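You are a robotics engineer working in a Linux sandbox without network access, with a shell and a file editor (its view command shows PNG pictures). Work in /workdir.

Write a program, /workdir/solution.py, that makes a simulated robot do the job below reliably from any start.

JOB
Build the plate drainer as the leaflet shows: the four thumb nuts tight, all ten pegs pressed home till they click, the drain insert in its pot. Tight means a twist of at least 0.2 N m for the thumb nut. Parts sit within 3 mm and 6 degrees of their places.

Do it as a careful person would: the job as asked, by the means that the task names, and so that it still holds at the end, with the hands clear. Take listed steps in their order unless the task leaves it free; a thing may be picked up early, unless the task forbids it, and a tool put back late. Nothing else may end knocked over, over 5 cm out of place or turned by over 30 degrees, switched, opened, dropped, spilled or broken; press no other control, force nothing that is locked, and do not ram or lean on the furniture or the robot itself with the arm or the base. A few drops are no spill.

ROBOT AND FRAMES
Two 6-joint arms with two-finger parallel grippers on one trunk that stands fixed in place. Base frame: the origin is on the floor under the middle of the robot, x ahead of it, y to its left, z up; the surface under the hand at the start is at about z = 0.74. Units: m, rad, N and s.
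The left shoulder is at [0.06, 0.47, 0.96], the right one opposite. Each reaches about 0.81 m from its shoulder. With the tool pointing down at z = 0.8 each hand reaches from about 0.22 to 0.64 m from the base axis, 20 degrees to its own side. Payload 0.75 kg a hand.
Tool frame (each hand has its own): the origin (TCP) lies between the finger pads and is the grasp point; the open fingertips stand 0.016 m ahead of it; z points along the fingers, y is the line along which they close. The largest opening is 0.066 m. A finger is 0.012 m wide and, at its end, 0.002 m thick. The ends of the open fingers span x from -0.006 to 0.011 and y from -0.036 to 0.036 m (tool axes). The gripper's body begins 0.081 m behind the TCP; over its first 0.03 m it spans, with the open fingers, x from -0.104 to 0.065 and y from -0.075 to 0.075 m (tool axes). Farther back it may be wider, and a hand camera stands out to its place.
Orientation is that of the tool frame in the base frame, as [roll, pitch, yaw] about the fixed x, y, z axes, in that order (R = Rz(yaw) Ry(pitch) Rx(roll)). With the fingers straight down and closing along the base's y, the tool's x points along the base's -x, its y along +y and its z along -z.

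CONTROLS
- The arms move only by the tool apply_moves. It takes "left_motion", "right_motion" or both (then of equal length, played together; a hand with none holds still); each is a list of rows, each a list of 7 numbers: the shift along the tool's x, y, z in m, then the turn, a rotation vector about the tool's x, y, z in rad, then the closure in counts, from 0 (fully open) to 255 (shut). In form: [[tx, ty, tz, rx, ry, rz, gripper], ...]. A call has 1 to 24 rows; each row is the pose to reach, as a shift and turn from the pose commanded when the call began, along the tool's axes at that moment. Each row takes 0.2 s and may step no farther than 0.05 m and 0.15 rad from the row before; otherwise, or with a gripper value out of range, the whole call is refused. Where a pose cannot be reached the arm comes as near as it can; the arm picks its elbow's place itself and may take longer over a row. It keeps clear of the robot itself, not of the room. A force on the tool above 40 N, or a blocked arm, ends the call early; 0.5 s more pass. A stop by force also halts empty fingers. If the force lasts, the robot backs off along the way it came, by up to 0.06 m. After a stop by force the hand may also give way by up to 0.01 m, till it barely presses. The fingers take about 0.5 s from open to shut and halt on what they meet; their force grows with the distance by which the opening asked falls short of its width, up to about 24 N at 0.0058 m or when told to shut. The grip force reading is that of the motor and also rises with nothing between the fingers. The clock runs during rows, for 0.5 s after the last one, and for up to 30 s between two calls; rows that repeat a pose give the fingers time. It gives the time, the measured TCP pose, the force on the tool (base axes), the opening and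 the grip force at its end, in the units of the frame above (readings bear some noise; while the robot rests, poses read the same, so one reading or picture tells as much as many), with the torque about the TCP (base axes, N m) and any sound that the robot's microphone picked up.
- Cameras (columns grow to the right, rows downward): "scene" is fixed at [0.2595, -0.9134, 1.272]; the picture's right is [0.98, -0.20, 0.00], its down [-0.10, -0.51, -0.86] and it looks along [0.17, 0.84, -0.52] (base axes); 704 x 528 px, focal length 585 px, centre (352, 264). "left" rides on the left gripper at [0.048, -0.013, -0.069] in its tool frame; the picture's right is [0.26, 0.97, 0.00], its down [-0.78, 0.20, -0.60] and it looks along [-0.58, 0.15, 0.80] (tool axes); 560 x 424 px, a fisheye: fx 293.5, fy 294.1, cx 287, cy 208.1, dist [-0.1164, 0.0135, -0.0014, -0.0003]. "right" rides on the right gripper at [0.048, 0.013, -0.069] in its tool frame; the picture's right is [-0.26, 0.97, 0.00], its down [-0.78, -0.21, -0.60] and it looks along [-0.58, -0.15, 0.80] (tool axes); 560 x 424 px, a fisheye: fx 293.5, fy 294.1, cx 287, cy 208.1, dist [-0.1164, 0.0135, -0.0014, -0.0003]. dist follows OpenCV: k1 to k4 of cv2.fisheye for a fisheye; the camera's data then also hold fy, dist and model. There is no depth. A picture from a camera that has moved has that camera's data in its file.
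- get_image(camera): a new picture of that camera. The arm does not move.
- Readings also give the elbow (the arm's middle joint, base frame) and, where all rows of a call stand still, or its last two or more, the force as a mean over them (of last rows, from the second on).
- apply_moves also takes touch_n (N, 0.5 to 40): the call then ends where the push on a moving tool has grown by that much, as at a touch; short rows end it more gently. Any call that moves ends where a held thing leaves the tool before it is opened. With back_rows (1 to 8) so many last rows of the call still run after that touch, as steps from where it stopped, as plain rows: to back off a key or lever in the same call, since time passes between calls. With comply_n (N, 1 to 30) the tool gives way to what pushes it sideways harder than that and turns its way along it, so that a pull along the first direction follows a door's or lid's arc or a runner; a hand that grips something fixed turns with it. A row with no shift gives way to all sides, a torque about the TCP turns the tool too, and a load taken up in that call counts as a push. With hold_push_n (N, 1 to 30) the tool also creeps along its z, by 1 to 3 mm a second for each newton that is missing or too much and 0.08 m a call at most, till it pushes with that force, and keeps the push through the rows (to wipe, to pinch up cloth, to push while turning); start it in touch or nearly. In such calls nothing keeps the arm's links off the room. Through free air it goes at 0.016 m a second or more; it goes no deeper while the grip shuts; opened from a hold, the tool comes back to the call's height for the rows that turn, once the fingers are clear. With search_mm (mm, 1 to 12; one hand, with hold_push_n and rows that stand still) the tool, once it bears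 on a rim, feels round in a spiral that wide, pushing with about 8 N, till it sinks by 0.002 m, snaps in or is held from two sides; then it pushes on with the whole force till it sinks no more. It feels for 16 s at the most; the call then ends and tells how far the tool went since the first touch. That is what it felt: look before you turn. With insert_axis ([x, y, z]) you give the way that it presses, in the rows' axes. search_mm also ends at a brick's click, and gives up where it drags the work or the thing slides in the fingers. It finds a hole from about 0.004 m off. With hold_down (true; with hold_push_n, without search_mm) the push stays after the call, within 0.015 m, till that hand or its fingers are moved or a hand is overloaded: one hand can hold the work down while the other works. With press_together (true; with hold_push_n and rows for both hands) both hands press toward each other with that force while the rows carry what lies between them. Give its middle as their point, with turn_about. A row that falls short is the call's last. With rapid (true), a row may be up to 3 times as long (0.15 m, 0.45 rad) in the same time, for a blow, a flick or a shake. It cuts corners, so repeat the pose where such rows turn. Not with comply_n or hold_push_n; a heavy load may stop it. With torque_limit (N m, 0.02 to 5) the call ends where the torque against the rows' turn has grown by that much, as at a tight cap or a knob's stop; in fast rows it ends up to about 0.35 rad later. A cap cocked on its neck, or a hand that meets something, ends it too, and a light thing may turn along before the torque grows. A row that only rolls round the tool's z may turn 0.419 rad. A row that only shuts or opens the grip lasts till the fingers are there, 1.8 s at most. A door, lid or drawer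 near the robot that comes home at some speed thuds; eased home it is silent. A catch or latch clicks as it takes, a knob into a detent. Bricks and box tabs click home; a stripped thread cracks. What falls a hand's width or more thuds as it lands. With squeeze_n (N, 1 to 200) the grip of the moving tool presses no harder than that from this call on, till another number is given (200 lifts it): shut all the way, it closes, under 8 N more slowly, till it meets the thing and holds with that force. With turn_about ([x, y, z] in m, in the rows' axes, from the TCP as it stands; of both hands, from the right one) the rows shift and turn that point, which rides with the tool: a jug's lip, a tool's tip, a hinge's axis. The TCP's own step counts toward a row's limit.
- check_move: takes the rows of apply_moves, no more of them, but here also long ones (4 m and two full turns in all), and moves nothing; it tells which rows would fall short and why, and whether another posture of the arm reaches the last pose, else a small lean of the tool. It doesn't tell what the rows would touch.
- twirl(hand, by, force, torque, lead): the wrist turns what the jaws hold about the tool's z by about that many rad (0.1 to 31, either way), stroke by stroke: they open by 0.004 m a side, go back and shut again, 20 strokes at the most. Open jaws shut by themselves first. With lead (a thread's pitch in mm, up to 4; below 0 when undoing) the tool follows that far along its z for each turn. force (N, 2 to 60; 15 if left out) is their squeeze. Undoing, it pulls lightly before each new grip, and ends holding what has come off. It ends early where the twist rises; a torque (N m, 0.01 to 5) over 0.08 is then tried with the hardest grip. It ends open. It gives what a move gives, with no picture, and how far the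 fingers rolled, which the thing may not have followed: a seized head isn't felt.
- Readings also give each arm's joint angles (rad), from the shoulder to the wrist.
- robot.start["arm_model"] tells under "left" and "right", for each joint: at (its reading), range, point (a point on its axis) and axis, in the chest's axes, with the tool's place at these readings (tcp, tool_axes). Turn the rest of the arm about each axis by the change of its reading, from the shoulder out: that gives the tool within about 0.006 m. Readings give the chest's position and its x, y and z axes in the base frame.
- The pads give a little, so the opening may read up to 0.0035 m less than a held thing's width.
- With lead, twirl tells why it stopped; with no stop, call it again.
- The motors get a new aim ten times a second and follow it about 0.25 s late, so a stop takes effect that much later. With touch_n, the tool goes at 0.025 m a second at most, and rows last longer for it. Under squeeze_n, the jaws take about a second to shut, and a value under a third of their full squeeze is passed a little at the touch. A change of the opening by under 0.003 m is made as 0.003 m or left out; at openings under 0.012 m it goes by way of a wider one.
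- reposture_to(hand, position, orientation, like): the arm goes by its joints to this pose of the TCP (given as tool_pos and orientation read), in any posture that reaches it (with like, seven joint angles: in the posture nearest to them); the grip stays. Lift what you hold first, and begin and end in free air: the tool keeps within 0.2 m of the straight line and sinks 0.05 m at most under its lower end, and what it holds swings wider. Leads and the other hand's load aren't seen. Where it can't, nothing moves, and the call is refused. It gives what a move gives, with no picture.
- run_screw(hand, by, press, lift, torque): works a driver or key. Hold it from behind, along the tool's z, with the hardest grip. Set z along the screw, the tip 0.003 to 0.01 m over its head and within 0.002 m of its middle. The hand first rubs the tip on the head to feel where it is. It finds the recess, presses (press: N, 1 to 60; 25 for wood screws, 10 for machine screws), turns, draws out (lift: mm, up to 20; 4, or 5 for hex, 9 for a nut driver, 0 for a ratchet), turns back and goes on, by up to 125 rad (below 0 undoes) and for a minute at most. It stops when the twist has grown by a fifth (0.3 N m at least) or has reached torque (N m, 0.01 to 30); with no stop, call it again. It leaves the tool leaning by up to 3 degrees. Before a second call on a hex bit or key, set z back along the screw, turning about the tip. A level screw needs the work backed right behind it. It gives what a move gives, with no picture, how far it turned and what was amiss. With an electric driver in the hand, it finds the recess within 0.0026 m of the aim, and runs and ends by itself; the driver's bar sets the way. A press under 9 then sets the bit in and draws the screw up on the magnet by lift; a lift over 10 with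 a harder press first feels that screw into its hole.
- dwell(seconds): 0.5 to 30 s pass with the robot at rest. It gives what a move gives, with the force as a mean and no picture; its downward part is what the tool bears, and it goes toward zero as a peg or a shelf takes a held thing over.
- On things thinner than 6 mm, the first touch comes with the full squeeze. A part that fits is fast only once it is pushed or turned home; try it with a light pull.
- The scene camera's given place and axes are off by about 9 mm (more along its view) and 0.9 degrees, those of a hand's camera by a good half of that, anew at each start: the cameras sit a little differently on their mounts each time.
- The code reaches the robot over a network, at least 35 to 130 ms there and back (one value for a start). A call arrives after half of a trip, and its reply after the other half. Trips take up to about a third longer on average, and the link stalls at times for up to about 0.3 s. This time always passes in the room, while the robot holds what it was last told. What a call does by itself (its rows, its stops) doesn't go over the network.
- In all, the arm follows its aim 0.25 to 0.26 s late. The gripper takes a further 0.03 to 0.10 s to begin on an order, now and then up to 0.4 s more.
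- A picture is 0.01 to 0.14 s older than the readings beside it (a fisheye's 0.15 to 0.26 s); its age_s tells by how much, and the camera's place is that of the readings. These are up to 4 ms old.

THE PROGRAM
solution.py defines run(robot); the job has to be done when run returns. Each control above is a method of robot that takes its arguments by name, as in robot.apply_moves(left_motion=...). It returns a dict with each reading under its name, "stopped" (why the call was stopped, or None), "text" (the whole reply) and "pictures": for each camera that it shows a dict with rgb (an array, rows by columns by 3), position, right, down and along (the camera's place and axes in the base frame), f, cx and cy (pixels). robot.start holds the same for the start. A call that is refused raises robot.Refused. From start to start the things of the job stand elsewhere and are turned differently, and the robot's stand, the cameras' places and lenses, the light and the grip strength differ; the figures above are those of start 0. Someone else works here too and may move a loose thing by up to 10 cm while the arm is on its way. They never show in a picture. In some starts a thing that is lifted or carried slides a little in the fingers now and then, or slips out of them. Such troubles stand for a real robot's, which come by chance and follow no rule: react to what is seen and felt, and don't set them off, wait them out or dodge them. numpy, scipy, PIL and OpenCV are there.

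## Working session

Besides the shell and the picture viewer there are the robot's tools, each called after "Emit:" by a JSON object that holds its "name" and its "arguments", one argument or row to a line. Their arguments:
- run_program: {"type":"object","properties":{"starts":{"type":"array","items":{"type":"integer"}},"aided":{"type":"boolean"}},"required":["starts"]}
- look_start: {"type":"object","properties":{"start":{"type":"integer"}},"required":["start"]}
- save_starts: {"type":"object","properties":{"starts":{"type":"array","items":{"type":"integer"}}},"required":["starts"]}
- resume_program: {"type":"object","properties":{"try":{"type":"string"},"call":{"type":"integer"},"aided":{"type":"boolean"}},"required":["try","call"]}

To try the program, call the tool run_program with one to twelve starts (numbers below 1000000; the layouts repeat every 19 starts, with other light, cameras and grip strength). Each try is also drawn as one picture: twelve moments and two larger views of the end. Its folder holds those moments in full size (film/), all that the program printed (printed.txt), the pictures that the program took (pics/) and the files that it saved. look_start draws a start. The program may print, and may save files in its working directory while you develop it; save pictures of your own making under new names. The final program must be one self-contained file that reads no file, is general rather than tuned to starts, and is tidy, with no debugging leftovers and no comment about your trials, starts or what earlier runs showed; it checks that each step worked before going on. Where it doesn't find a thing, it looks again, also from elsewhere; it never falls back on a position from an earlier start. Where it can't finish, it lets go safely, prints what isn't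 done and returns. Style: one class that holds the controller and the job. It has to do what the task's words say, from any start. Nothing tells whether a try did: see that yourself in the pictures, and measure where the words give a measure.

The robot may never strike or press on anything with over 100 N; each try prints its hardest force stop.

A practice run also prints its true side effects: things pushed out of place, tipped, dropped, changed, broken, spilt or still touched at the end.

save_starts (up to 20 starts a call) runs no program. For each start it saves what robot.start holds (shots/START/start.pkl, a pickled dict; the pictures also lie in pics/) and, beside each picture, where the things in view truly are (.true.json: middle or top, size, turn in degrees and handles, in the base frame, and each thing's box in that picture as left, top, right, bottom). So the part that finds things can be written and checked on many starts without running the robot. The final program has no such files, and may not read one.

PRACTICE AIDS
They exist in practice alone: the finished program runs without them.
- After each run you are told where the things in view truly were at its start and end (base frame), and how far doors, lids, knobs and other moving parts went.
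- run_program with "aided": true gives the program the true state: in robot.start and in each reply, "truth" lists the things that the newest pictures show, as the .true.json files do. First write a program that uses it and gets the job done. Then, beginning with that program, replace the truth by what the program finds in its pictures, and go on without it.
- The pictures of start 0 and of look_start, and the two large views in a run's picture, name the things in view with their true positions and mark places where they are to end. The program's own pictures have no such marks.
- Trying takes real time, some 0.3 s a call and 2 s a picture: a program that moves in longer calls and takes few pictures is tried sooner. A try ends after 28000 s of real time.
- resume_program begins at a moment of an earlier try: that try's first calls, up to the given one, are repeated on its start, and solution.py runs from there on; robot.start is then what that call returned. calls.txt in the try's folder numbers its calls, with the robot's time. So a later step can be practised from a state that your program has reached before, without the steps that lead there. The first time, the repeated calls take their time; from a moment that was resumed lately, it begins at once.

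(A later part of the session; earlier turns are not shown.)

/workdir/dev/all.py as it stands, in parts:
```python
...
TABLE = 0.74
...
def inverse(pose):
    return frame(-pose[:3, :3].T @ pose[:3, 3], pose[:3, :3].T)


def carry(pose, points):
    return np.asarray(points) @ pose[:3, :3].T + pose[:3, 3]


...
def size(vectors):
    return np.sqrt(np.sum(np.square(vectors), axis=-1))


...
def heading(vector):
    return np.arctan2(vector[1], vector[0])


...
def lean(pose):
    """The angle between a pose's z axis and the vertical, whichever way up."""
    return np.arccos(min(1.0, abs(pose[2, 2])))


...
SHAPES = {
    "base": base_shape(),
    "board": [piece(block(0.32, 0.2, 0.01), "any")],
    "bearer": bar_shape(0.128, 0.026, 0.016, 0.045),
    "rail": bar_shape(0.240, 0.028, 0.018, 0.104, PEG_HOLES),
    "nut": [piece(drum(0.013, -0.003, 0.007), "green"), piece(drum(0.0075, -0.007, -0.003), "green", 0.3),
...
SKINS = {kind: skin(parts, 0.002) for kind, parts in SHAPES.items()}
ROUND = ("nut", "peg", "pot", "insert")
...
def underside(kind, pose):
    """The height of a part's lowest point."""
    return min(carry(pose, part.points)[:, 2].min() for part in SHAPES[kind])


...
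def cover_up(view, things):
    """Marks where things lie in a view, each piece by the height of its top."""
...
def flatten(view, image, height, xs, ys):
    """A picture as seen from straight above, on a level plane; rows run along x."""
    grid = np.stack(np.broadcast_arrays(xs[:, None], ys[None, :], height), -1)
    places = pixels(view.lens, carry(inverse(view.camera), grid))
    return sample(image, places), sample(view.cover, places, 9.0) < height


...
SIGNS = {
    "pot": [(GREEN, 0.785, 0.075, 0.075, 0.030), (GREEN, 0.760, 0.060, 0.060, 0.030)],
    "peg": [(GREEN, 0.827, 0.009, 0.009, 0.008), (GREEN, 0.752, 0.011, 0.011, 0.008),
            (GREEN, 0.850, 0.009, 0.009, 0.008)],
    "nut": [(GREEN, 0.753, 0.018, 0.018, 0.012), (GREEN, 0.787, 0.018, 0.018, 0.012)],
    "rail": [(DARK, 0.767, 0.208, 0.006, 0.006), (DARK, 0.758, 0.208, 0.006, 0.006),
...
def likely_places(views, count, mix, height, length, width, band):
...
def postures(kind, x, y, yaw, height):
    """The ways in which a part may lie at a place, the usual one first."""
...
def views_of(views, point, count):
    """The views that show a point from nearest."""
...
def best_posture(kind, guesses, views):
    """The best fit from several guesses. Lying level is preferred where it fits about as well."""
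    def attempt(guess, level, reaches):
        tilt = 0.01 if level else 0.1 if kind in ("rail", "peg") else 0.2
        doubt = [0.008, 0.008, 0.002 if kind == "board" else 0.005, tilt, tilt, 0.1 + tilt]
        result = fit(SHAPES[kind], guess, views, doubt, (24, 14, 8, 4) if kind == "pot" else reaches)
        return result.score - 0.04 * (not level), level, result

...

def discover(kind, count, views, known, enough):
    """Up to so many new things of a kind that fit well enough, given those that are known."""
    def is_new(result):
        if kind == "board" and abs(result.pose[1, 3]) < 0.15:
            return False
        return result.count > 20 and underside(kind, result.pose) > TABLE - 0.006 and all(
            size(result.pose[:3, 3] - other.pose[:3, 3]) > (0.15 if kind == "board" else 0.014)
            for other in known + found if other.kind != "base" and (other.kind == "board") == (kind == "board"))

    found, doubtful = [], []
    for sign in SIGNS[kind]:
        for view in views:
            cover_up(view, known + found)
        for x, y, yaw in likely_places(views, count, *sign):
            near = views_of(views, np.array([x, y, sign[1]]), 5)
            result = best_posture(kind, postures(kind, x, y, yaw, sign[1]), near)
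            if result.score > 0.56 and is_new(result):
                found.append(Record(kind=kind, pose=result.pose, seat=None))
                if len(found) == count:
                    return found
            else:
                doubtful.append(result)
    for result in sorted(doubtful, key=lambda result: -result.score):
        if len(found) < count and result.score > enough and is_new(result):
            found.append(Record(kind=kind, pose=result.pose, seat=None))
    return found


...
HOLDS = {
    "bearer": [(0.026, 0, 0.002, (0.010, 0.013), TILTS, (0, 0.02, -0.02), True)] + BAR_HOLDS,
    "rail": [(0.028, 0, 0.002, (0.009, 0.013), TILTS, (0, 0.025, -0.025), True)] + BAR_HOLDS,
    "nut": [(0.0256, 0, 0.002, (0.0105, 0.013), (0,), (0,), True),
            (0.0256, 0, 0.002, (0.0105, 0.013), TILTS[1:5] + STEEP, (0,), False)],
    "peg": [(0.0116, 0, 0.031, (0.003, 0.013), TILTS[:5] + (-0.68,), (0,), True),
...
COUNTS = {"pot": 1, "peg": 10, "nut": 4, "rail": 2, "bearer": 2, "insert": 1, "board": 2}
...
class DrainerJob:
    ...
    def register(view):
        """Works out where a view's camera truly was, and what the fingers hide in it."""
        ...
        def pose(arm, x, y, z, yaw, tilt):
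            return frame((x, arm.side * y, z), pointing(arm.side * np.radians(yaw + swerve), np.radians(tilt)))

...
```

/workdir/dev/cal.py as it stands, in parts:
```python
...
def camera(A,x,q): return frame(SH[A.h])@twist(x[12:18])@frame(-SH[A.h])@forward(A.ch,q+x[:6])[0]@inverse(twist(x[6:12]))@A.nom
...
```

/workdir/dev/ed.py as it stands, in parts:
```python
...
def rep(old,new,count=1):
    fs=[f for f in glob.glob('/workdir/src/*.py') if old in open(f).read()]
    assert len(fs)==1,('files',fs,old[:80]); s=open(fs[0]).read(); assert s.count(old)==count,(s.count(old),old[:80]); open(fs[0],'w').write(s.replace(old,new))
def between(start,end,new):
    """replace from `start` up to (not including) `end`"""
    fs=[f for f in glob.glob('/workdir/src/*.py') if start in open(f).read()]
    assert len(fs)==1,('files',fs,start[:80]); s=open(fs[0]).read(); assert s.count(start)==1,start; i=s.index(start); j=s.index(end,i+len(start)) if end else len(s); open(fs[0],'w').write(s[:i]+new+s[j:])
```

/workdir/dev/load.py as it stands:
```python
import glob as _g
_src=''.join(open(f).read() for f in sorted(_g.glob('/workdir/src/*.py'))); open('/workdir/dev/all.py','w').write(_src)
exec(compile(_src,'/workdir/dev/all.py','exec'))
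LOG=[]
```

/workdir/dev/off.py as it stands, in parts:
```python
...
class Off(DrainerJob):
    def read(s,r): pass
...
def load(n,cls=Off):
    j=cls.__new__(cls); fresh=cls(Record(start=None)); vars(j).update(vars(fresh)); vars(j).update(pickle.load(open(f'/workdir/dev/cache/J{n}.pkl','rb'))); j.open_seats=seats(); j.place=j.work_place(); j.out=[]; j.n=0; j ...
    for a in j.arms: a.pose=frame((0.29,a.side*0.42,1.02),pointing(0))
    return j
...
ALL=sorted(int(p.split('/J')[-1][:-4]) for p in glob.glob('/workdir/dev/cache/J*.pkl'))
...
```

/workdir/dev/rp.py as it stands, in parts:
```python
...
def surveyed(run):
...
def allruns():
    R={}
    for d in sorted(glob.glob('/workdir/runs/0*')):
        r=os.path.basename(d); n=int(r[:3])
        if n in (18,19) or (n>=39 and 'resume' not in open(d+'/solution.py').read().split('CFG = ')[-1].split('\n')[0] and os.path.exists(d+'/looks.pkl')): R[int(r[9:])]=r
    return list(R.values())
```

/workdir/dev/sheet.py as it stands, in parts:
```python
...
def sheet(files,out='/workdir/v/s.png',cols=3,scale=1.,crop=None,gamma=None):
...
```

```bash
cd /workdir && cat build.py dev/harness.py dev/ed.py; cat dev/sm dev/lg; cat dev/off.py dev/t3.py dev/t1.py dev/rp.py
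```

```text
import sys,glob
src=''.join(open(f).read() for f in sorted(glob.glob('/workdir/src/*.py')))
if sys.argv[1:]!=['final']:
    cfg=eval('dict(%s)'%','.join(sys.argv[1:]))
    src+='\n\nCFG = %r\n'%cfg+open('/workdir/dev/harness.py').read()
compile(src,'solution.py','exec'); open('/workdir/solution.py','w').write(src); print(len(src.splitlines()),'lines')


# ======== development harness (not part of the final file)
import os, pickle, zlib, time, traceback
LOG = []
np.set_printoptions(precision=4, suppress=True, linewidth=220)
OUT = open("log.txt", "w", buffering=1)
S = Record(n=0, t=0.0, depth=0, looks=[], truth=None, job=None, calls=[], moves=[], t0=time.time())
def say(*a): OUT.write("  " * S.depth + " ".join(map(str, a)) + "\n")
def mm(v): return "(" + ",".join("%.1f" % (1000 * x) for x in v) + ")"
def brief(a):
    if isinstance(a, Record):
        if hasattr(a, "side"): return a.name
        if hasattr(a, "depth"): return a.name
        if hasattr(a, "kind"): return "%s@%s l%d" % (a.kind, mm(a.pose[:3, 3]), np.degrees(lean(a.pose)))
        if hasattr(a, "grip"): return "%s a%.2f r%.1f o%.0f c%.1f" % (a.arm.name, a.grip.family[1], a.grip.family[0], a.grip.opening * 1000, a.cost)
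        return "."
    if isinstance(a, np.ndarray): return mm(a[:3, 3]) + "l%d" % np.degrees(lean(a)) if a.shape == (4, 4) else str(a) if a.size < 7 else "."
    if isinstance(a, (list, dict, tuple)): return "."
    if isinstance(a, float): return "%.4g" % a
    return str(a)
class Proxy:
    def __init__(s, robot): s._r = robot; s.start = robot.start; s.Refused = robot.Refused
    def __getattr__(s, name):
        def call(**kw):
            try: r = getattr(s._r, name)(**kw)
            except s.Refused as e:
                say("REFUSED", name, e); raise
            S.n += 1
            if "truth" in r: S.truth = r["truth"]
            if "time_s" in r and name != "get_image":
                S.t = r["time_s"]; hs = [h for h in ("left", "right") if h + "_motion" in kw or kw.get("hand") == h]
                o = "#%d %.1f %s" % (S.n, S.t, name[:3])
                for h in hs:
                    arm = S.job.arms[h == "right"]; P = frame(r[h + "_tool_pos"], Rotation.from_euler("xyz", r[h + "_orientation"]).as_matrix())
                    q, st = backward(inverse(arm.shoulder) @ P); T = arm.root @ forward(q[0] + arm.offsets)[0]
                    o += " %s%s %s s%.3f q5=%.2f F%s Tz%.2f w%.1f" % (h[0].upper(), len(kw.get(h + "_motion", [])), mm(T[:3, 3]), st[0], q[0][5], np.round(r[h + "_wrist_force"]).astype(int).tolist(), np.dot(r[h + "_ft_torque"], P[:3, 2]), 1000 * r[h + "_grip_width"])
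                if r.get("stopped"): o += " STOP " + str(r["stopped"])[:150]
                if "short by" in r["text"]: o += " SHORT " + r["text"][max(r["text"].find("short by") - 40, 0):][:160].replace("\n", " ")
                if r.get("heard"): o += " HEARD " + str(r["heard"])
                say(o); S.calls.append((S.n, name, kw, {k: v for k, v in r.items() if k not in ("pictures", "truth")}))
            return r
        return call
_fit = fit
def fit(parts, pose, views, *a, **k):
    r = _fit(parts, pose, views, *a, **k)
    if S.looks and len(views) == 1 and views[0].rgb is S.rgb:
        kind = next((k for k, v in SHAPES.items() if v is parts), None)
        S.looks[-1]["fits"].append(dict(kind=kind, guess=pose, pose=r.pose, score=r.score, count=r.count, camera=views[0].camera, scores=r.scores))
    return r
S.rgb = None
def dump():
    pickle.dump(dict(looks=S.looks, calls=S.calls, moves=S.moves), open("looks.pkl", "wb"))
class Dev(DrainerJob):
    def picture(s, arm):
        v = DrainerJob.picture(s, arm); S.rgb = v.rgb
        S.looks.append(dict(n=S.n, arm=arm.name, lens=v.lens, given=v.given, reading=v.reading, width=v.width, truth=S.truth, fits=[]))
        return v
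    def look(s, arm):
        v = DrainerJob.look(s, arm)
        S.looks[-1].update(camera=v.camera, mount=arm.mount, pose=arm.pose, held=arm.held and (arm.held.kind, arm.in_hand), things=[(t.kind, t.pose, t.seat and t.seat.name, t is arm.held) for t in s.things])
        say("look #%d" % S.n); return v
    def move(s, arm, goals, **k):
        q0 = arm.joints; r = DrainerJob.move(s, arm, goals, **k); e = gap(goals[-1], arm.pose)
        S.moves.append(dict(n=S.n, arm=arm.name, q0=q0, q=arm.joints, aim=backward(inverse(arm.shoulder) @ arm.command)[0][0], want=backward(inverse(arm.root) @ goals[-1])[0][0] - arm.offsets, way=arm.way, k=k, e=e, done=r, held=arm.held and arm.held.kind))
        say("   e" + mm(e[:3]), "".join(map(str, arm.way))); return r
    def checkpoint(s):
        os.makedirs("ck", exist_ok=True)
        open("ck/%d.pkl" % S.n, "wb").write(zlib.compress(pickle.dumps({k: v for k, v in vars(s).items() if k != "robot" and not callable(v)}), 1)); dump()
        say("CHECKPOINT", S.n, "t %.0f wall %.0f" % (S.t, time.time() - S.t0))
def traced(name, short):
    inner = getattr(Dev, name)
    def outer(s, *a, **k):
        head = name + " " + " ".join(x for x in map(brief, a) if x != ".")
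        if name in ("install", "bring_base") or (name in CFG.get("ck", ())): s.checkpoint()
        if name == "install" and (CFG.get("stop") and CFG["stop"] in a[0].name): raise LookupError("dev stop")
        if name == "install" and any(x in a[0].name for x in CFG.get("skip", ())): return
        if not short: say(">", head)
        f0 = len(S.looks[-1]["fits"]) if S.looks else 0; l0 = len(S.looks)
        S.depth += 1
        err = None
        try: r = inner(s, *a, **k)
        except InterruptedError as e: err = e; r = "ASTRAY"
        finally: S.depth -= 1
        if short:
            fits = S.looks[-1]["fits"][f0:] if len(S.looks) == l0 and l0 else []
            best = max(fits, key=lambda f: f["score"], default=None)
            say("-", head, "=", brief(r), "" if not best else "[%d fits s%.2f n%d d%s r%s]" % (len(fits), best["score"], best["count"], mm(gap(fits[0]["guess"], best["pose"])[:3]), mm(gap(fits[0]["guess"], best["pose"])[3:])))
        else: say("<", name, brief(r))
        if err: raise err
        return r
    setattr(Dev, name, outer)
for n in "bring_base install pick put_down restage set_aside drag find_base fit_in enter lodge sink screw tighten press check line_up find_again search let_go prepare wiggle travel".split():
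    if hasattr(Dev, n): traced(n, False)
for n in "sight_base sight_loose sight_held aim standing".split():
    if hasattr(Dev, n): traced(n, True)
def run(robot):
    p = Proxy(robot)
    if CFG.get("resume"):
        job = Dev.__new__(Dev); vars(job).update(pickle.loads(zlib.decompress(open(CFG["resume"], "rb").read()))); job.robot = p
        S.n = int(os.path.basename(CFG["resume"])[:-4]); job.prepare = lambda: None
        if len(job.open_seats) < len(seats()) or CFG.get("nodrag"): job.bring_base = lambda: None
    else: job = Dev(p)
    S.job = job
    try:
        if CFG.get("script"): exec(open(CFG["script"]).read(), {**globals(), "job": job})
        else: job.run()
    except Exception:
        say(traceback.format_exc()); print(traceback.format_exc()[-700:])
    dump(); print("calls %d sim %.0f wall %.0f" % (S.n, S.t, time.time() - S.t0))
import glob
def rep(old,new,count=1):
    fs=[f for f in glob.glob('/workdir/src/*.py') if old in open(f).read()]
    assert len(fs)==1,('files',fs,old[:80]); s=open(fs[0]).read(); assert s.count(old)==count,(s.count(old),old[:80]); open(fs[0],'w').write(s.replace(old,new))
def between(start,end,new):
    """replace from `start` up to (not including) `end`"""
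    fs=[f for f in glob.glob('/workdir/src/*.py') if start in open(f).read()]
    assert len(fs)==1,('files',fs,start[:80]); s=open(fs[0]).read(); assert s.count(start)==1,start; i=s.index(start); j=s.index(end,i+len(start)) if end else len(s); open(fs[0],'w').write(s[:i]+new+s[j:])
#!/bin/bash
# sm RUN : one line per seat
python3 - "$@" <<'PY'
import sys,re,glob
for run in sys.argv[1:]:
  for d in sorted(glob.glob('/workdir/runs/'+run+'*')):
    print('==',d.split('/')[-1]); cur='';t=0;t0=0; items=[]
    for l in open(d+'/log.txt'):
        s=l.strip()
        m=re.match(r'#(\d+) ([\d.]+)',s)
        if m: t=float(m[2]); n=m[1]
        if s.startswith('CHECKPOINT'): ck=s.split()[1]
        if s.startswith('> install') or s.startswith('> bring_base'):
            if cur: items.append(cur+' %ds'%(t-t0))
            nm=re.sub(r'peg (\d) of the (\w)\w+ row',r'p\2\1',s[2:].replace('install ','')); cur='[%s] %s:'%(ck,nm); t0=t
        for k,c in (('> restage',' RESTAGE'),('> set_aside',' ASIDE'),('> search',' SEARCH'),('> drag',' d'),('< enter True','+'),('< enter False','-'),('< lodge False','L'),('> wiggle','w'),('> tighten','t'),('< press False',' PF'),('< screw False',' SF'),('< check False',' CF'),('< line_up None',' LU'),('REFUSED',' REFUSED'),('Traceback',' TRACE')):
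            if s.startswith(k): cur+=c
        if s.startswith('> pick'): cur+=' '+s.split()[4][0].upper()+s.split()[5][1:]+('r' if s.split()[6]!='r0.0' else '')
        if '= ASTRAY' in s: cur+=' !'+s.split()[1]
        if s.startswith('- standing') and 'nut' in s: cur+='.'
        if 'HEARD' in s: cur+='<'+s.split('HEARD ')[1][:14]+'>'
        if ' STOP ' in s and 'torque' not in s and 'twist' not in s: cur+='{'+n+' '+s.split(' STOP ')[1][16:60]+'}'
        if ' SHORT ' in s: cur+='{'+n+' short}'
    items.append(cur+' %ds'%(t-t0)); print(' | '.join(items))
PY
#!/bin/bash
# lg RUN FROMPATTERN [lines] : compact log
awk -v p="$2" '$0~p{f=1} f' /workdir/runs/$1/log.txt | grep -v -e '^ *<' -e '> travel' -e '> let_go' -e '> wiggle' -e '^ *look #' | sed 's/^ *//; s/ app / /; s/ q5=/ q/; s/, /,/g' | sed -e ':a' -e 'N;$!ba' -e 's/\ne(/ e(/g' | cut -c1-${4:-150} | head -${3:-60}
"""offline planner test with a teleporting world: ./py dev/off.py [starts]"""
import sys,glob,pickle,time
sys.path.insert(0,'/workdir/dev')
exec(open('/workdir/dev/load.py').read())
np.set_printoptions(precision=3,suppress=True,linewidth=200)
import multiprocessing as mp
def desc(arm,tool):
    q,s=backward(inverse(arm.root)@tool); return '%s s%.3f t%d'%(arm.name[0].upper(),s[0],np.degrees(lean(tool)))
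class Off(DrainerJob):
    def read(s,r): pass
    def pick(s,thing,way):
        s.out.append('  pick %s %s l%d %s a%.2f c%.1f'%(thing.kind,thing.pose[:3,3],np.degrees(lean(thing.pose)),desc(way.arm,thing.pose@way.tool),way.grip.family[1],way.cost)); a=way.arm; a.held,a.hold,a.in_hand=thing,way.grip,way.held; s.n+=1; s.worst=max(s.worst,way.cost)
    def put_down(s,arm,rel,rest):
        s.out[-1]+=' -> put %s l%d/%d %s'%(rest[:3,3],np.degrees(lean(rel)),np.degrees(lean(rest)),desc(arm,rel@inverse(arm.in_hand))); arm.held.pose=rest; arm.held=None
    def fit_in(s,arm,seat,ends):
        goal=s.base.pose@seat.pose; tools=goal@TURNINGS[seat.kind]@inverse(arm.in_hand); c,i=cheapest(arm,tools,arm.hold.width+.002,s.land(arm.held))
        s.out[-1]+=' => %s %s c%.1f'%(seat.name,desc(arm,tools[i]),c); arm.held.pose=goal; arm.held=None
    def screw(s,*a): return True
    press=check=screw
    def search(s,kind,p): raise LookupError('no plan for %s at %s'%(kind,p))
    def persist(s,f,*a):
        try: return f(*a)
        except InterruptedError as e: s.search(e.args[0].kind,e.args[0].pose[:3,3])
    def drag(s,goal,holds): s.out.append('  drag %s -> %s'%(s.base.pose[:2,3],goal[:2,3])); s.shift_base(goal)
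def load(n,cls=Off):
    j=cls.__new__(cls); fresh=cls(Record(start=None)); vars(j).update(vars(fresh)); vars(j).update(pickle.load(open(f'/workdir/dev/cache/J{n}.pkl','rb'))); j.open_seats=seats(); j.place=j.work_place(); j.out=[]; j.n=0; j.worst=0
    for a in j.arms: a.pose=frame((0.29,a.side*0.42,1.02),pointing(0))
    return j
def job(n):
    cv2.setNumThreads(1); t0=time.time(); j=load(n); err=''
    try:
        j.bring_base()
        while j.open_seats: j.install(j.open_seats[0]); j.open_seats.pop(0)
    except LookupError as e: err=' FAIL '+str(e)
    open(f'/workdir/v/off{n}.txt','w').write('\n'.join(j.out)+'\n')
    return '%s(%d) base y%d picks %d worst %.1f %ds%s'%(n,n%19,j.base.pose[1,3]*1000,j.n,j.worst,time.time()-t0,err)
ALL=sorted(int(p.split('/J')[-1][:-4]) for p in glob.glob('/workdir/dev/cache/J*.pkl'))
if __name__=='__main__':
    R=[n for n in ALL if len(sys.argv)<2 or str(n) in sys.argv[1:]]
    with mp.Pool(2) as p:
        for o in p.imap(job,R): print(o,flush=True)
src=open('/workdir/dev/off.py').read().split("if __name__")[0]; exec(src)
from sheet import sheet
def pic(j,marks=()):
    h=j.land().heights; im=cv2.applyColorMap((np.clip((h-TABLE)/.16,0,1)**.5*255).astype(np.uint8),cv2.COLORMAP_VIRIDIS)[...,::-1].copy()
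    im=cv2.resize(im,None,fx=2,fy=2,interpolation=cv2.INTER_NEAREST)
    for p in marks: i,k=cells(p); cv2.circle(im,(2*int(k),2*int(i)),22,(255,0,0),1)
    return np.ascontiguousarray(im[180:860,100:1000][::-1,::-1])
if __name__=='__main__':
  ims=[]
  for n in map(int,sys.argv[1:]):
    j=load(n)
    try:
        j.bring_base()
        while j.open_seats: j.install(j.open_seats[0]); j.open_seats.pop(0)
    except LookupError as e: print(n,e)
    land=j.land(); bad=[]
    for t in j.things:
        if t.kind in('nut','pot','insert') and not t.seat:
            w=ways(j.arms,t.kind,t.pose,land,lambda a:GRIPS[t.kind],True)
            print('  ',t.kind,t.pose[:3,3],'axis',t.pose[:3,2],[(x.arm.name[0],x.grip.family[1],round(x.cost,1)) for x in w[:4]])
            if not w:
                bad.append(t.pose[:3,3]); arm=j.arms[1]; r=[]
                for g in GRIPS[t.kind]:
                    P=t.pose@TURNINGS[t.kind]@g.tool; s=strain(arm,P); b=clearance(land.wide,P,BODY); f=clearance(land.tight,P,fingers(g.opening))
                    r+=[(min(x-.008,y-.0015),g.family[1],c,x,y) for c,x,y in zip(s,b,f) if c<np.inf]
                print('      reachable',len(r),'best',np.array(sorted(r)[::-1][:3]).tolist() and np.round(sorted(r)[::-1][:3],4).tolist())
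    ims.append(pic(j,bad)); cv2.putText(ims[-1],str(n),(5,30),0,1,(255,255,255),2)
  sheet(ims,'v/s.png',3,.66)
exec(open('/workdir/dev/rp.py').read())
def one(run):
    cv2.setNumThreads(1); t0=time.time(); j,V=surveyed(run); n=[]
    adj=j.adjust
    def adjust(s): n.append('%d+%d'%tuple(sum(v.arm is a for v,_ in s) for a in j.arms)); return adj(s)
    j.adjust=adjust; j.calibrate(V); t1=time.time()
    if not j.base: return run+' NO BASE '+str(n)
    j.take_stock(V); o='%s(%d) %s base %s cal %ds stock %ds '%(run,int(run[9:])%19,' '.join(n),np.round(j.base.pose[:2,3]*1000),t1-t0,time.time()-t1)
    o+=' '.join('%s!!%d'%(k,len(j.of_kind(k))) for k,c in COUNTS.items() if len(j.of_kind(k))!=c)
    pickle.dump({k:v for k,v in vars(j).items() if k not in('robot','adjust')},open('dev/cache/J%s.pkl'%run[9:],'wb')); return o
R=[r for r in allruns() if len(sys.argv)<2 or r[9:] in sys.argv[1:]]
with mp.Pool(2) as p:
    for o in p.imap(one,R): print(o,flush=True)
"""offline replay of the survey: calibrate + take_stock"""
import sys,glob,os,pickle,json,time
sys.path.insert(0,'/workdir/dev')
_argv=sys.argv; sys.argv=sys.argv[:1]
exec(open('/workdir/dev/ov.py').read().split("if __name__")[0]); sys.argv=_argv
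import multiprocessing as mp
class Rep(DrainerJob):
    def read(s,r): pass
def surveyed(run):
    j=Rep(Record(start=None)); V=[]
    if os.path.exists(f'/workdir/runs/{run}/looks.pkl'): Ls=rundata(run)['looks'][:26]
    else:
        import data; Ls=[]
        for h in ('left','right'):
            for d in [d for d in data.load(run)[1] if d['h']==h][:13]:
                Ls.append(dict(file=d['f'],lens={k:d['c'][k] for k in ('f','fy','cx','cy','dist')},width=d['w'],given=d['C'],reading=d['tool'],arm=h))
    for L in Ls:
        v=view_of({k:x for k,x in L.items() if k!='camera'}); v.arm=j.arms[L['arm']=='right']; V.append(v)
    return j,V
def allruns():
    R={}
    for d in sorted(glob.glob('/workdir/runs/0*')):
        r=os.path.basename(d); n=int(r[:3])
        if n in (18,19) or (n>=39 and 'resume' not in open(d+'/solution.py').read().split('CFG = ')[-1].split('\n')[0] and os.path.exists(d+'/looks.pkl')): R[int(r[9:])]=r
    return list(R.values())
```

```bash
cd /workdir && ls runs | tail -20; ls ex | tail -40; ls dev; nproc
```

```text
024_start19
025_start19
026_start19
027_start19
028_start19
029_start19
030_start19
031_start19
032_start19
033_start19
034_start19
035_start19
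036_start19
037_start19
038_start19
039_start38
039_start40
039_start41
039_start42
040_start38
body.py
land.py
nut.py
peck.py
seek.py
x.py
__pycache__
all.py
ba0.pkl
ba0.py
cache
cal.py
ctl.py
data.py
det.py
dims.py
e1.py
ed.py
ex1.py
fit0.pkl
fit0.py
fr.pkl
harness.py
jl.py
kin.py
lagfit.py
lg
lib0.py
lm.py
load.py
mark_a.pkl
mark_b.pkl
mkcache.py
off.py
old_geo.py
ov.py
plot.py
rl.py
rp.py
sheet.py
sm
survey_script.py
t1.py
t2.py
t3.py
t4.py
t5.py
t6.py
t7.py
t8.py
t9.py
top.py
truth.py
vt.py
2
```

```bash
cd /workdir && cp -r dev/cache /tmp/cache_ctx9 && cp -r src /tmp/src_ctx10a && time ./py dev/t1.py; cat dev/ov.py
```

```text
018_start19(0) 6+8 7+8 7+8 base [521. -40.] cal 8s stock 15s 
018_start20(1) 8+9 8+9 8+9 base [481. -12.] cal 8s stock 12s 
018_start21(2) 6+8 7+8 7+8 base [530. -52.] cal 8s stock 28s board!!1
018_start22(3) 8+8 8+8 8+8 base [498.  76.] cal 8s stock 17s 
018_start23(4) 6+8 6+8 6+8 base [542.  -1.] cal 8s stock 12s 
018_start24(5) 6+8 6+8 6+8 base [520. -61.] cal 7s stock 25s 
018_start25(6) 7+8 7+8 7+8 base [523. -14.] cal 7s stock 20s 
018_start26(7) 7+8 7+8 7+8 base [536. -26.] cal 8s stock 25s 
018_start27(8) 6+7 6+8 6+8 base [531. -52.] cal 7s stock 16s 
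018_start28(9) 7+8 6+9 7+9 base [508.  11.] cal 7s stock 38s 
019_start29(10) 7+7 7+8 7+8 base [521.   1.] cal 7s stock 10s 
019_start30(11) 7+8 7+8 7+8 base [568.   4.] cal 8s stock 16s board!!1
019_start31(12) 7+8 7+8 7+8 base [536.  44.] cal 8s stock 17s 
019_start33(14) 6+5 7+7 7+7 base [586.  62.] cal 8s stock 8s 
019_start34(15) 6+8 6+8 6+8 base [535. -45.] cal 8s stock 13s 
019_start35(16) 6+7 7+9 7+9 base [515. -50.] cal 8s stock 16s board!!1
019_start36(17) 5+6 7+7 7+7 base [512.  51.] cal 7s stock 17s 
019_start37(18) 6+8 7+8 7+8 base [542. -40.] cal 8s stock 9s 
039_start38(0) 7+8 7+8 7+8 base [521. -40.] cal 7s stock 8s 
039_start40(2) 2+8 7+8 7+8 base [531. -52.] cal 7s stock 36s 
039_start41(3) 8+7 8+7 8+7 base [497.  74.] cal 7s stock 19s 
039_start42(4) 7+9 7+9 7+9 base [541.  -0.] cal 8s stock 21s 
"""./py dev/ov.py RUN n n n ... : overlays of the fits made in these looks -> v/s.png"""
import sys,glob,os,pickle
sys.path.insert(0,'/workdir/dev')
exec(open('/workdir/dev/load.py').read())
from sheet import sheet
np.set_printoptions(precision=2,suppress=True,linewidth=200)
_c={}
def rundata(run):
    if run not in _c:
        run=os.path.basename(glob.glob(f'/workdir/runs/{run}*')[0]) if not os.path.isdir(f'/workdir/runs/{run}') else run
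        D=pickle.load(open(f'/workdir/runs/{run}/looks.pkl','rb'))
        fs=sorted([f for f in glob.glob(f'/workdir/runs/{run}/pics/*.png') if not os.path.basename(f).startswith('000')],key=lambda f:int(os.path.basename(f).split('_')[0]))
        for L,f in zip(D['looks'][::-1],fs[::-1]): L['file']=f
        D['by']={L['n']:L for L in D['looks']}; _c[run]=D
    return _c[run]
def view_of(L):
    rgb=cv2.GaussianBlur(cv2.imread(L['file'])[...,::-1].astype(np.float32),(0,0),.7); lens=L['lens']
    rows,columns=np.indices(rgb.shape[:2]); inside=np.hypot(columns-lens['cx'],rows-lens['cy'])<.945*lens['f']
    blank=np.where(np.pad(inside[2:-2,2:-2],2),-9,9).astype(np.float32); v=Record(lens=lens,rgb=rgb,blank=blank,width=L['width'],given=L['given'],reading=L['reading'])
    if 'camera' in L:
        v.camera=L['camera']; v.hand=blank.copy()
        for p in finger_shape(v.width): paint(v.hand,lens,inverse(L['mount']),p,9,3)
        v.cover=v.hand; v.things=[Record(kind=k,pose=p,seat=s,held=h) for k,p,s,h in L['things']]
    return v
def canvas(v,z=2,g=.7): return cv2.resize((255*(v.rgb/255)**g).astype(np.uint8),None,fx=z,fy=z,interpolation=cv2.INTER_CUBIC)
def drawfit(v,parts,pose,im,z=2):
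    for s,sl,w,idx,pl in edge_profiles(v,parts,pose,4):
        o,c=best_edges(s,np.zeros(len(s)),1.5); m=c*np.exp(-.5*(o/1.2)**2)
        for u,k in zip(pl[:,4],m):
            x,y=np.round((u+.5)*z-.5).astype(int); im[max(y,0):y+2,max(x,0):x+2]=(0,255,0) if k>.5 else (255,255,0) if k>.2 else (255,0,0)
    return im
def overlay(L,z=2):
    v=view_of(L); im=canvas(v,z); best={}
    for f in L['fits']:
        if f['kind'] and (f['kind'] not in best or f['score']>best[f['kind']]['score'] or True) :
            key=(f['kind'],f['camera'] is L.get('mount') or np.allclose(f['camera'],L.get('mount',0)))
            if key not in best or f['score']>best[key]['score']: best[key]=f
    for (kind,own),f in best.items():
        w=Record(**vars(v)); w.camera=f['camera']
        if not own: cover_up(w,[t for t in v.things if t.kind!='board' and not (t.kind==kind and size(t.pose[:3,3]-f['guess'][:3,3])<.012)])
        drawfit(w,SHAPES[kind],f['pose'],im,z)
    cv2.putText(im,'#%d '%L['n']+' '.join('%s %.2f'%(k[0],f['score']) for k,f in best.items()),(4,14*z),0,.45*z,(255,255,0),z//2+1)
    return im
if __name__=='__main__':
    import argparse; a=argparse.ArgumentParser(); a.add_argument('items',nargs='*'); a.add_argument('-c',type=int,default=2); a.add_argument('-s',type=float,default=.7); a.add_argument('-z',type=int,default=2); a.add_argument('--crop',type=lambda s:tuple(map(int,s.split(','))))
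    a=a.parse_args(); ims=[]
    for it in a.items:
        if it.isdigit() and '_' not in it: 
            im=overlay(D['by'][int(it)],a.z)
            if a.crop: x0,y0,x1,y1=[c*a.z for c in a.crop]; im=im[y0:y1,x0:x1]
            ims.append(im)
        else: D=rundata(it)
    sheet(ims,'/workdir/v/s.png',a.c,a.s)
real	5m6.011s
user	9m34.275s
sys	0m1.732s
```

```bash
cd /workdir && cat > dev/t10.py <<'E'
exec(open('/workdir/dev/off.py').read().split("if __name__")[0])
for n in ALL:
    a=pickle.load(open(f'/tmp/cache_ctx9/J{n}.pkl','rb')); b=pickle.load(open(f'/workdir/dev/cache/J{n}.pkl','rb'))
    o='%d(%d) boards %s | %s'%(n,n%19,*[[np.round(np.r_[t.pose[:2,3]*1000,np.degrees(heading(t.pose[:,0]))]).astype(int).tolist() for t in x['things'] if t.kind=='board'] for x in (a,b)])
    for t in b['things']:
        if t.kind in('board','base'): continue
        c=[u for u in a['things'] if u.kind==t.kind]; u=min(c,key=lambda u:size(u.pose[:3,3]-t.pose[:3,3]))
        d=size(u.pose[:3,3]-t.pose[:3,3]); an=np.degrees(np.arccos(np.clip(u.pose[:3,2]@t.pose[:3,2],-1,1)))
        if d>.003 or an>8: o+='\n    %s %s moved %.1f mm %d deg (lean %d -> %d)'%(t.kind,t.pose[:3,3],d*1000,an,np.degrees(lean(u.pose)),np.degrees(lean(t.pose)))
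    print(o)
E
./py dev/t10.py; time ./py dev/off.py
```

```text
19(0) boards [[475, -355, 0], [469, 285, 178]] | [[475, -355, 0], [469, 285, 178]]
20(1) boards [[446, -307, 0], [434, 315, 176]] | [[436, -307, 0], [434, 315, 176]]
21(2) boards [[495, -358, 0]] | [[493, -358, 0]]
22(3) boards [[443, -254, 0], [454, 381, 1]] | [[443, -254, 0], [454, 381, 1]]
23(4) boards [[463, 320, 3]] | [[463, 320, 3], [181, 452, 90]]
24(5) boards [[482, -351, 1], [451, 258, 4]] | [[482, -351, 1], [451, 258, 4]]
25(6) boards [[482, -302, 0], [481, 308, 0]] | [[482, -302, 0], [481, 308, 0]]
26(7) boards [[487, -349, 1], [478, 290, 170]] | [[487, -349, 1], [478, 290, 170]]
27(8) boards [[474, -359, 0], [483, 245, -1]] | [[474, -359, 0], [483, 245, -1]]
28(9) boards [[477, -304, 0], [472, 320, 3]] | [[477, -304, 0], [472, 320, 3]]
29(10) boards [[480, -304, 0], [471, 316, 8]] | [[480, -304, 0], [471, 316, 8]]
30(11) boards [[530, -302, 0], [512, 332, 6]] | [[530, -302, 0]]
31(12) boards [[481, -257, 0], [487, 385, 2]] | [[481, -257, 0], [479, 385, 2]]
    rail [0.515 0.386 0.757] moved 32.3 mm 0 deg (lean 0 -> 0)
    bearer [0.444 0.558 0.756] moved 265.7 mm 0 deg (lean 0 -> 0)
33(14) boards [[542, -260, 0], [551, 378, 177]] | [[542, -260, 0], [551, 378, 177]]
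34(15) boards [[493, -355, 0], [490, 262, 178]] | [[493, -355, 0], [490, 263, 178]]
    nut [ 0.322 -0.434  0.751] moved 0.8 mm 9 deg (lean 30 -> 25)
35(16) boards [[478, -358, -1], [481, 271, 174]] | [[478, -358, -1]]
    nut [ 0.594 -0.242  0.753] moved 0.6 mm 10 deg (lean 89 -> 88)
36(17) boards [[478, -256, 0], [474, 354, 3]] | [[478, -256, 0], [474, 354, 3]]
37(18) boards [[478, -357, 0], [487, 264, 4]] | [[478, -357, 0], [478, 263, 4]]
38(0) boards [[477, -356, 0], [470, 285, 177]] | [[477, -356, 0], [470, 285, 177]]
40(2) boards [[495, -357, 0], [470, 267, 8]] | [[495, -357, 0], [470, 267, 8]]
41(3) boards [[441, -255, 0], [443, 380, 0]] | [[441, -256, 0], [443, 380, 0]]
42(4) boards [[479, -303, 0], [461, 323, 2]] | [[479, -303, 0], [461, 323, 2]]
    bearer [ 0.336 -0.012  0.748] moved 175.9 mm 0 deg (lean 0 -> 0)
19(0) base y-15 picks 23 worst 3.9 4s
20(1) base y-15 picks 24 worst 4.4 4s
21(2) base y-15 picks 25 worst 4.8 4s
22(3) base y22 picks 26 worst 5.6 5s
23(4) base y-15 picks 26 worst 3.2 6s
24(5) base y-29 picks 24 worst 5.3 5s
25(6) base y-15 picks 24 worst 5.7 4s
26(7) base y-15 picks 23 worst 3.3 4s
27(8) base y-31 picks 26 worst 3.6 6s
28(9) base y-15 picks 24 worst 3.5 4s
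29(10) base y-15 picks 23 worst 4.3 4s
30(11) base y-15 picks 25 worst 4.6 5s
31(12) base y20 picks 24 worst 5.4 4s
33(14) base y16 picks 12 worst 6.1 3s FAIL no plan for nut at [ 0.687 -0.144  0.747]
34(15) base y-15 picks 24 worst 6.3 4s
35(16) base y-15 picks 12 worst 2.5 4s FAIL no plan for nut at [ 0.499 -0.475  0.747]
36(17) base y20 picks 25 worst 5.9 5s
37(18) base y-23 picks 24 worst 2.9 4s
38(0) base y-15 picks 23 worst 3.4 4s
40(2) base y-31 picks 24 worst 8.4 4s
41(3) base y20 picks 26 worst 5.4 5s
42(4) base y-15 picks 26 worst 3.3 6s
real	0m55.604s
user	1m45.789s
sys	0m0.894s
```

```bash
cd /workdir && cat > dev/t11.py <<'E'
exec(open('/workdir/dev/rp.py').read())
from sheet import sheet
ims=[]
for n in sys.argv[1:]:
    run=[r for r in allruns() if r[9:]==n][0]; j,V=surveyed(run); st=pickle.load(open(f'dev/cache/J{n}.pkl','rb'))
    arms={a.name:a for a in st['arms']}
    for v in V: v.arm=arms[v.arm.name]; j.register(v)
    xs,ys=np.arange(.2,.8,.0012),np.arange(-.65,.65,.0012); tot=0; W=0
    for v in V:
        im,sh=flatten(v,v.rgb,.752,xs,ys); x,y,z=v.camera[:3,3]; r=(xs[:,None]-x)**2+(ys-y)**2+.01; w=sh/r**5; tot=tot+w[...,None]*im; W=W+w
    im=(255*(tot/(W[...,None]+1e-9)/255)**.7).astype(np.uint8).copy()
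    for t in st['things']:
        P=carry(t.pose,SHAPES[t.kind][0].points); h=cv2.convexHull(np.c_[(P[:,1]+.65)/.0012,(P[:,0]-.2)/.0012].astype(np.int32)); cv2.polylines(im,[h],True,(255,0,0),1)
    ims.append(np.ascontiguousarray(im[::-1,::-1])); cv2.putText(ims[-1],n,(5,30),0,1,(255,255,255),2)
sheet(ims,'v/s.png',1,1)
E
./py dev/t11.py 31 35 33
```

```text
(no output)
```

View /workdir/v/s.png

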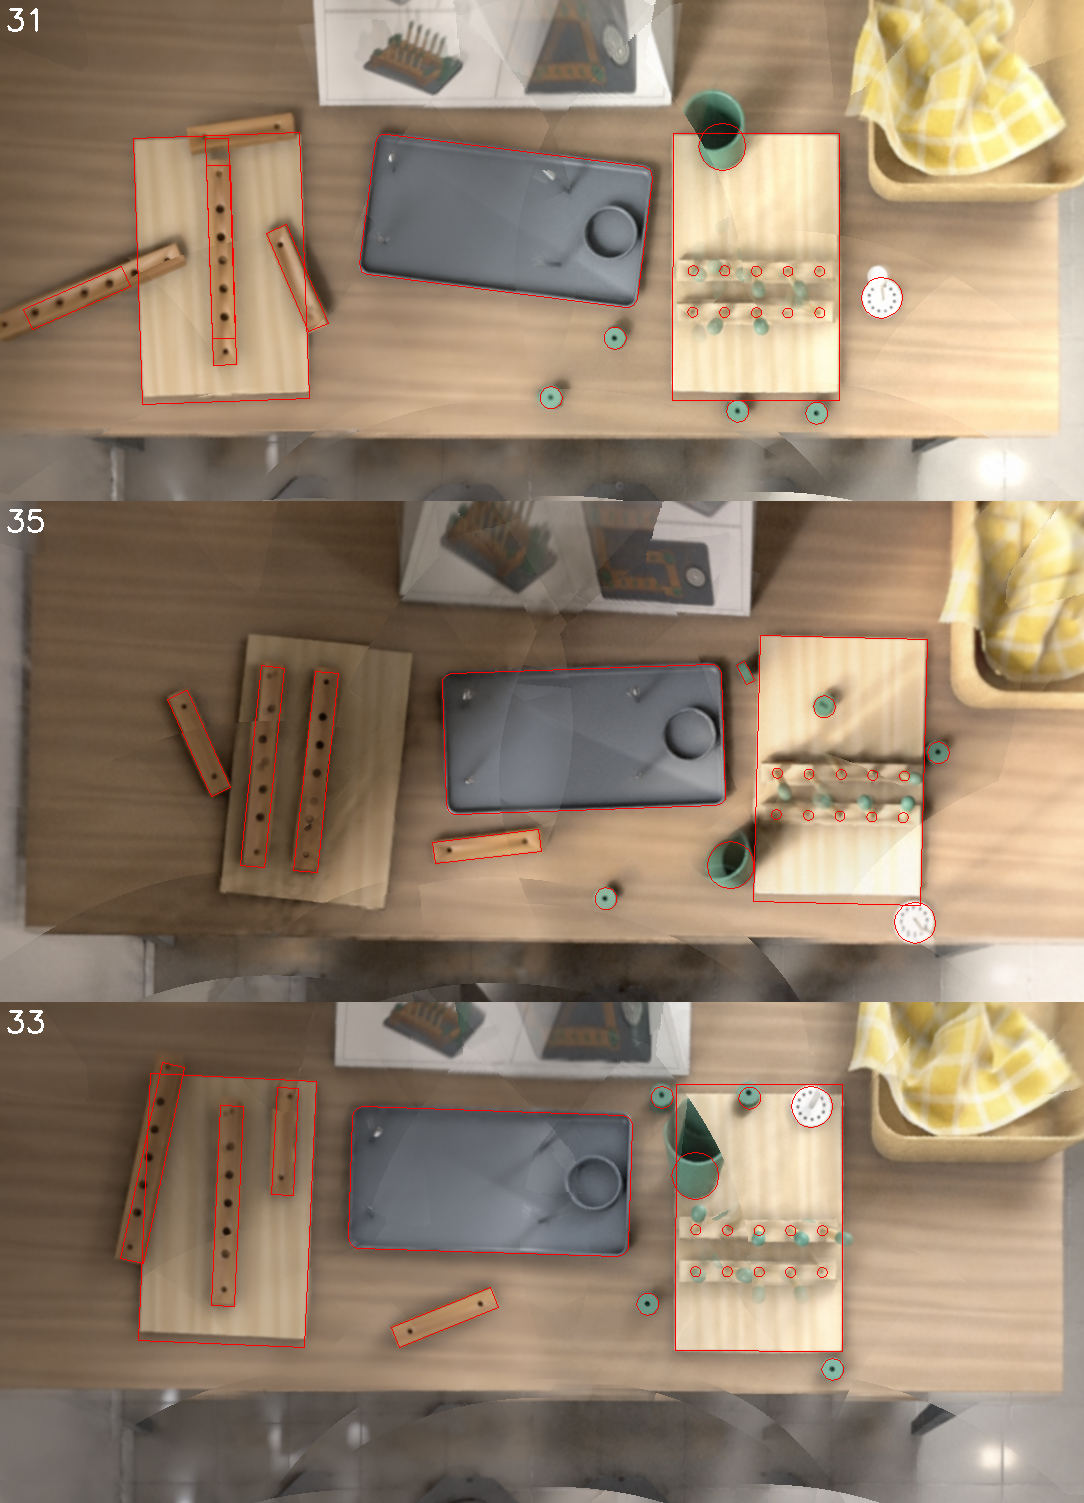

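```bash
cd /workdir && cat > dev/t12.py <<'E'
"""candidate scores per kind: ./py dev/t12.py kinds [starts]"""
exec(open('/workdir/dev/rp.py').read())
np.set_printoptions(precision=2,suppress=True,linewidth=200)
kinds=sys.argv[1].split(',')
def regd(run):
    j,V=surveyed(run); st=pickle.load(open(f'dev/cache/J{run[9:]}.pkl','rb')); arms={a.name:a for a in st['arms']}
    for v in V: v.arm=arms[v.arm.name]; j.register(v)
    ref=pickle.load(open(f'/tmp/cache_ctx9/J{run[9:]}.pkl','rb'))['things'] if run[9:]!='42' else st['things']
    return j,V,ref
def one(run):
    cv2.setNumThreads(1); j,V,ref=regd(run); o=run
    for kind in kinds:
        known=[t for t in ref if t.kind=='base' or list(COUNTS).index(t.kind)<list(COUNTS).index(kind)]
        true=[t for t in ref if t.kind==kind]; o+='\n  '+kind
        for v in V: cover_up(v,known)
        for sign in SIGNS[kind]:
            o+=' |'
            for k,(x,y,yaw) in enumerate(likely_places(V,COUNTS[kind],*sign)):
                r=best_posture(kind,postures(kind,x,y,yaw,sign[1]),views_of(V,np.array([x,y,sign[1]]),5))
                d=[size(r.pose[:3,3]-t.pose[:3,3]) for t in true]; ok=min(d)<(.004 if kind!='board' else .015)
                if ok or r.score>(.4 if kind!='board' else .3): o+=' %d:%s%.2f'%(k,'AB'[np.argmin(d)] if ok else 'x',r.score)+('(%.2f)'%r.scores[0] if kind!='board' else '' if ok else str(r.pose[:2,3]))
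    return o
if __name__=='__main__':
  R=[r for r in allruns() if len(sys.argv)<3 or r[9:] in sys.argv[2:]]
  with mp.Pool(2) as p:
    for o in p.imap(one,R): print(o,flush=True)
E
time ./py dev/t12.py rail,bearer,board 31 35 30 23 21 42 | cut -c1-600
```

```text
018_start21
  rail | 0:A0.78(0.70) 1:B0.83(0.72) | 7:B0.83(0.72) | 0:A0.78(0.70) 1:B0.83(0.72)
  bearer | 2:A0.82(0.77) | 0:A0.82(0.78) | 0:A0.82(0.77) 1:B0.71(0.64)
  board | 0:x0.37[ 0.54 -0.05] 1:A0.73 2:x0.81[0.48 0.27] 3:x0.32[0.78 0.02] 4:x0.36[ 0.7  -0.61] | 0:x0.37[ 0.54 -0.05] 1:x0.61[ 0.77 -0.12] 2:A0.73 3:x0.52[0.77 0.09]
018_start23
  rail | 0:A0.81(0.77) 1:B0.78(0.66) | | 0:B0.79(0.64) 1:A0.81(0.76)
  bearer | 0:A0.86(0.80) 1:B0.81(0.78) | | 2:B0.81(0.78)
  board | 1:x0.41[ 0.78 -0.06] 2:A0.72 4:x0.37[ 0.72 -0.56] 5:x0.46[0.76 0.13] 6:x0.36[0.27 0.31] | 0:x0.53[ 0.55 -0.01] 1:x0.52[ 0.76 -0.08] 3:x0.44[0.76 0.15] 5:x0.43[0.18 0.45]
019_start30
  rail | 3:A0.71(0.62) 4:B0.76(0.74) | 13:A0.71(0.62) | 0:B0.76(0.74) 1:A0.71(0.62)
  bearer | 0:A0.84(0.83) 4:B0.76(0.69) | 0:B0.76(0.70) 7:A0.84(0.84) 11:x0.42(0.27) | 0:B0.76(0.69) 3:A0.84(0.83)
  board | 0:x0.32[0.57 0.01] 1:A0.85 3:x0.35[ 0.77 -0.51] 4:B0.72 5:x0.32[ 0.81 -0.22] | 0:x0.35[0.58 0.01] 1:x0.35[0.81 0.05] 2:A0.80 3:x0.32[ 0.82 -0.22] 4:x0.34[ 0.75 -0.54]
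019_start31
  rail | 4:A0.83(0.73) 6:x0.59(0.61) 7:B0.80(0.82) | 0:x0.54(0.53) 6:B0.80(0.81) 12:A0.83(0.73) 20:x0.49(0.52) | 0:A0.83(0.73) 1:B0.80(0.82)
  bearer | 2:A0.83(0.79) 3:x0.40(0.26) 4:B0.85(0.82) 15:x0.42(0.48) | 0:A0.77(0.69) 1:B0.85(0.82) 5:x0.41(0.26) | 0:B0.85(0.82) 1:A0.77(0.70)
  board | 1:A0.82 2:B0.85 3:x0.40[ 0.77 -0.02] 4:x0.35[ 0.75 -0.48] 5:x0.59[0.78 0.17] 6:x0.44[ 0.27 -0.26] 7:x0.30[ 0.74 -0.63] | 1:x0.34[0.79 0.01] 2:A0.82 6:x0.32[ 0.27 -0.26]
019_start35
  rail | 0:A0.69(0.63) 1:B0.67(0.57) | | 0:B0.67(0.57) 1:A0.69(0.63)
  bearer | 0:A0.74(0.67) 1:B0.68(0.58) | 14:x0.44(0.45) | 0:B0.68(0.58) 1:A0.73(0.67)
  board | 1:A0.79 3:x0.60[ 0.78 -0.12] 5:B0.68 | 1:x0.39[ 0.79 -0.12] 3:A0.79
039_start42
  rail | 0:A0.68(0.54) 1:B0.78(0.80) | | 0:B0.78(0.80) 1:A0.68(0.54)
  bearer | 0:A0.77(0.77) 1:B0.75(0.66) 13:x0.44(0.34) 20:x0.52(0.00) | 2:x0.42(0.44) 3:A0.77(0.78) | 0:A0.78(0.77) 9:B0.74(0.64)
  board | 1:A0.68 3:x0.65[0.76 0.06] 4:B0.62 | 1:x0.64[0.76 0.06] 2:x0.41[ 0.43 -0.36]
real	2m44.731s
user	5m18.817s
sys	0m0.674s
```

```bash
cd /workdir && cat > dev/e1.py <<'E'
exec(open('/workdir/dev/ed.py').read())
rep('''        tilt = 0.01 if level else 0.1 if kind in ("rail", "peg") else 0.2
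        doubt = [0.008, 0.008, 0.002 if kind == "board" else 0.005, tilt, tilt, 0.1 + tilt]
''','''        tilt = 0.002 if kind == "board" else 0.01 if level else 0.1 if kind in ("rail", "peg") else 0.2
        doubt = [0.008, 0.008, 0.0004 if kind == "board" else 0.005, tilt, tilt, 0.1 + tilt]
''')
between('''    def is_new(result):''','''    found, doubtful = [], []''','''    def is_new(result):
        x, y, _ = place = result.pose[:3, 3]
        if kind == "board":
            return 0.3 < x < 0.68 and abs(y) > 0.15 and all(y * other.pose[1, 3] < 0 for other in found)
        return (result.count > 20 and underside(kind, result.pose) > TABLE - 0.006
                and not any(overlaps(other, place) for other in known + found if other.kind in HOLDS))

''')
rep('''            if result.score > 0.56 and is_new(result):''','''            if result.score > (0.56 if kind in ROUND else 0.66) and is_new(result):''')
rep('''def discover(kind, count, views, known, enough):''','''def overlaps(thing, point):
    """Whether a point is too near to a thing to be the middle of another."""
    along = np.clip(carry(inverse(thing.pose), point)[0], *np.array([-1, 1]) * SKINS[thing.kind][:, 0].max())
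    return size(point - carry(thing.pose, [along * (thing.kind not in ROUND), 0, 0])) < 0.013


def discover(kind, count, views, known, enough):''')
E
python3 dev/e1.py && ./py dev/t1.py 31 35 30 23 21 42 && ./py dev/t11.py 23 31 35
```

```text
018_start21(2) 6+8 7+8 7+8 base [530. -52.] cal 8s stock 22s 
018_start23(4) 6+8 6+8 6+8 base [542.  -1.] cal 8s stock 12s board!!1
019_start30(11) 7+8 7+8 7+8 base [568.   4.] cal 7s stock 11s 
019_start31(12) 7+8 7+8 7+8 base [536.  44.] cal 7s stock 11s 
019_start35(16) 6+7 7+9 7+9 base [515. -50.] cal 7s stock 15s 
039_start42(4) 7+9 7+9 7+9 base [541.  -0.] cal 7s stock 24s 
```

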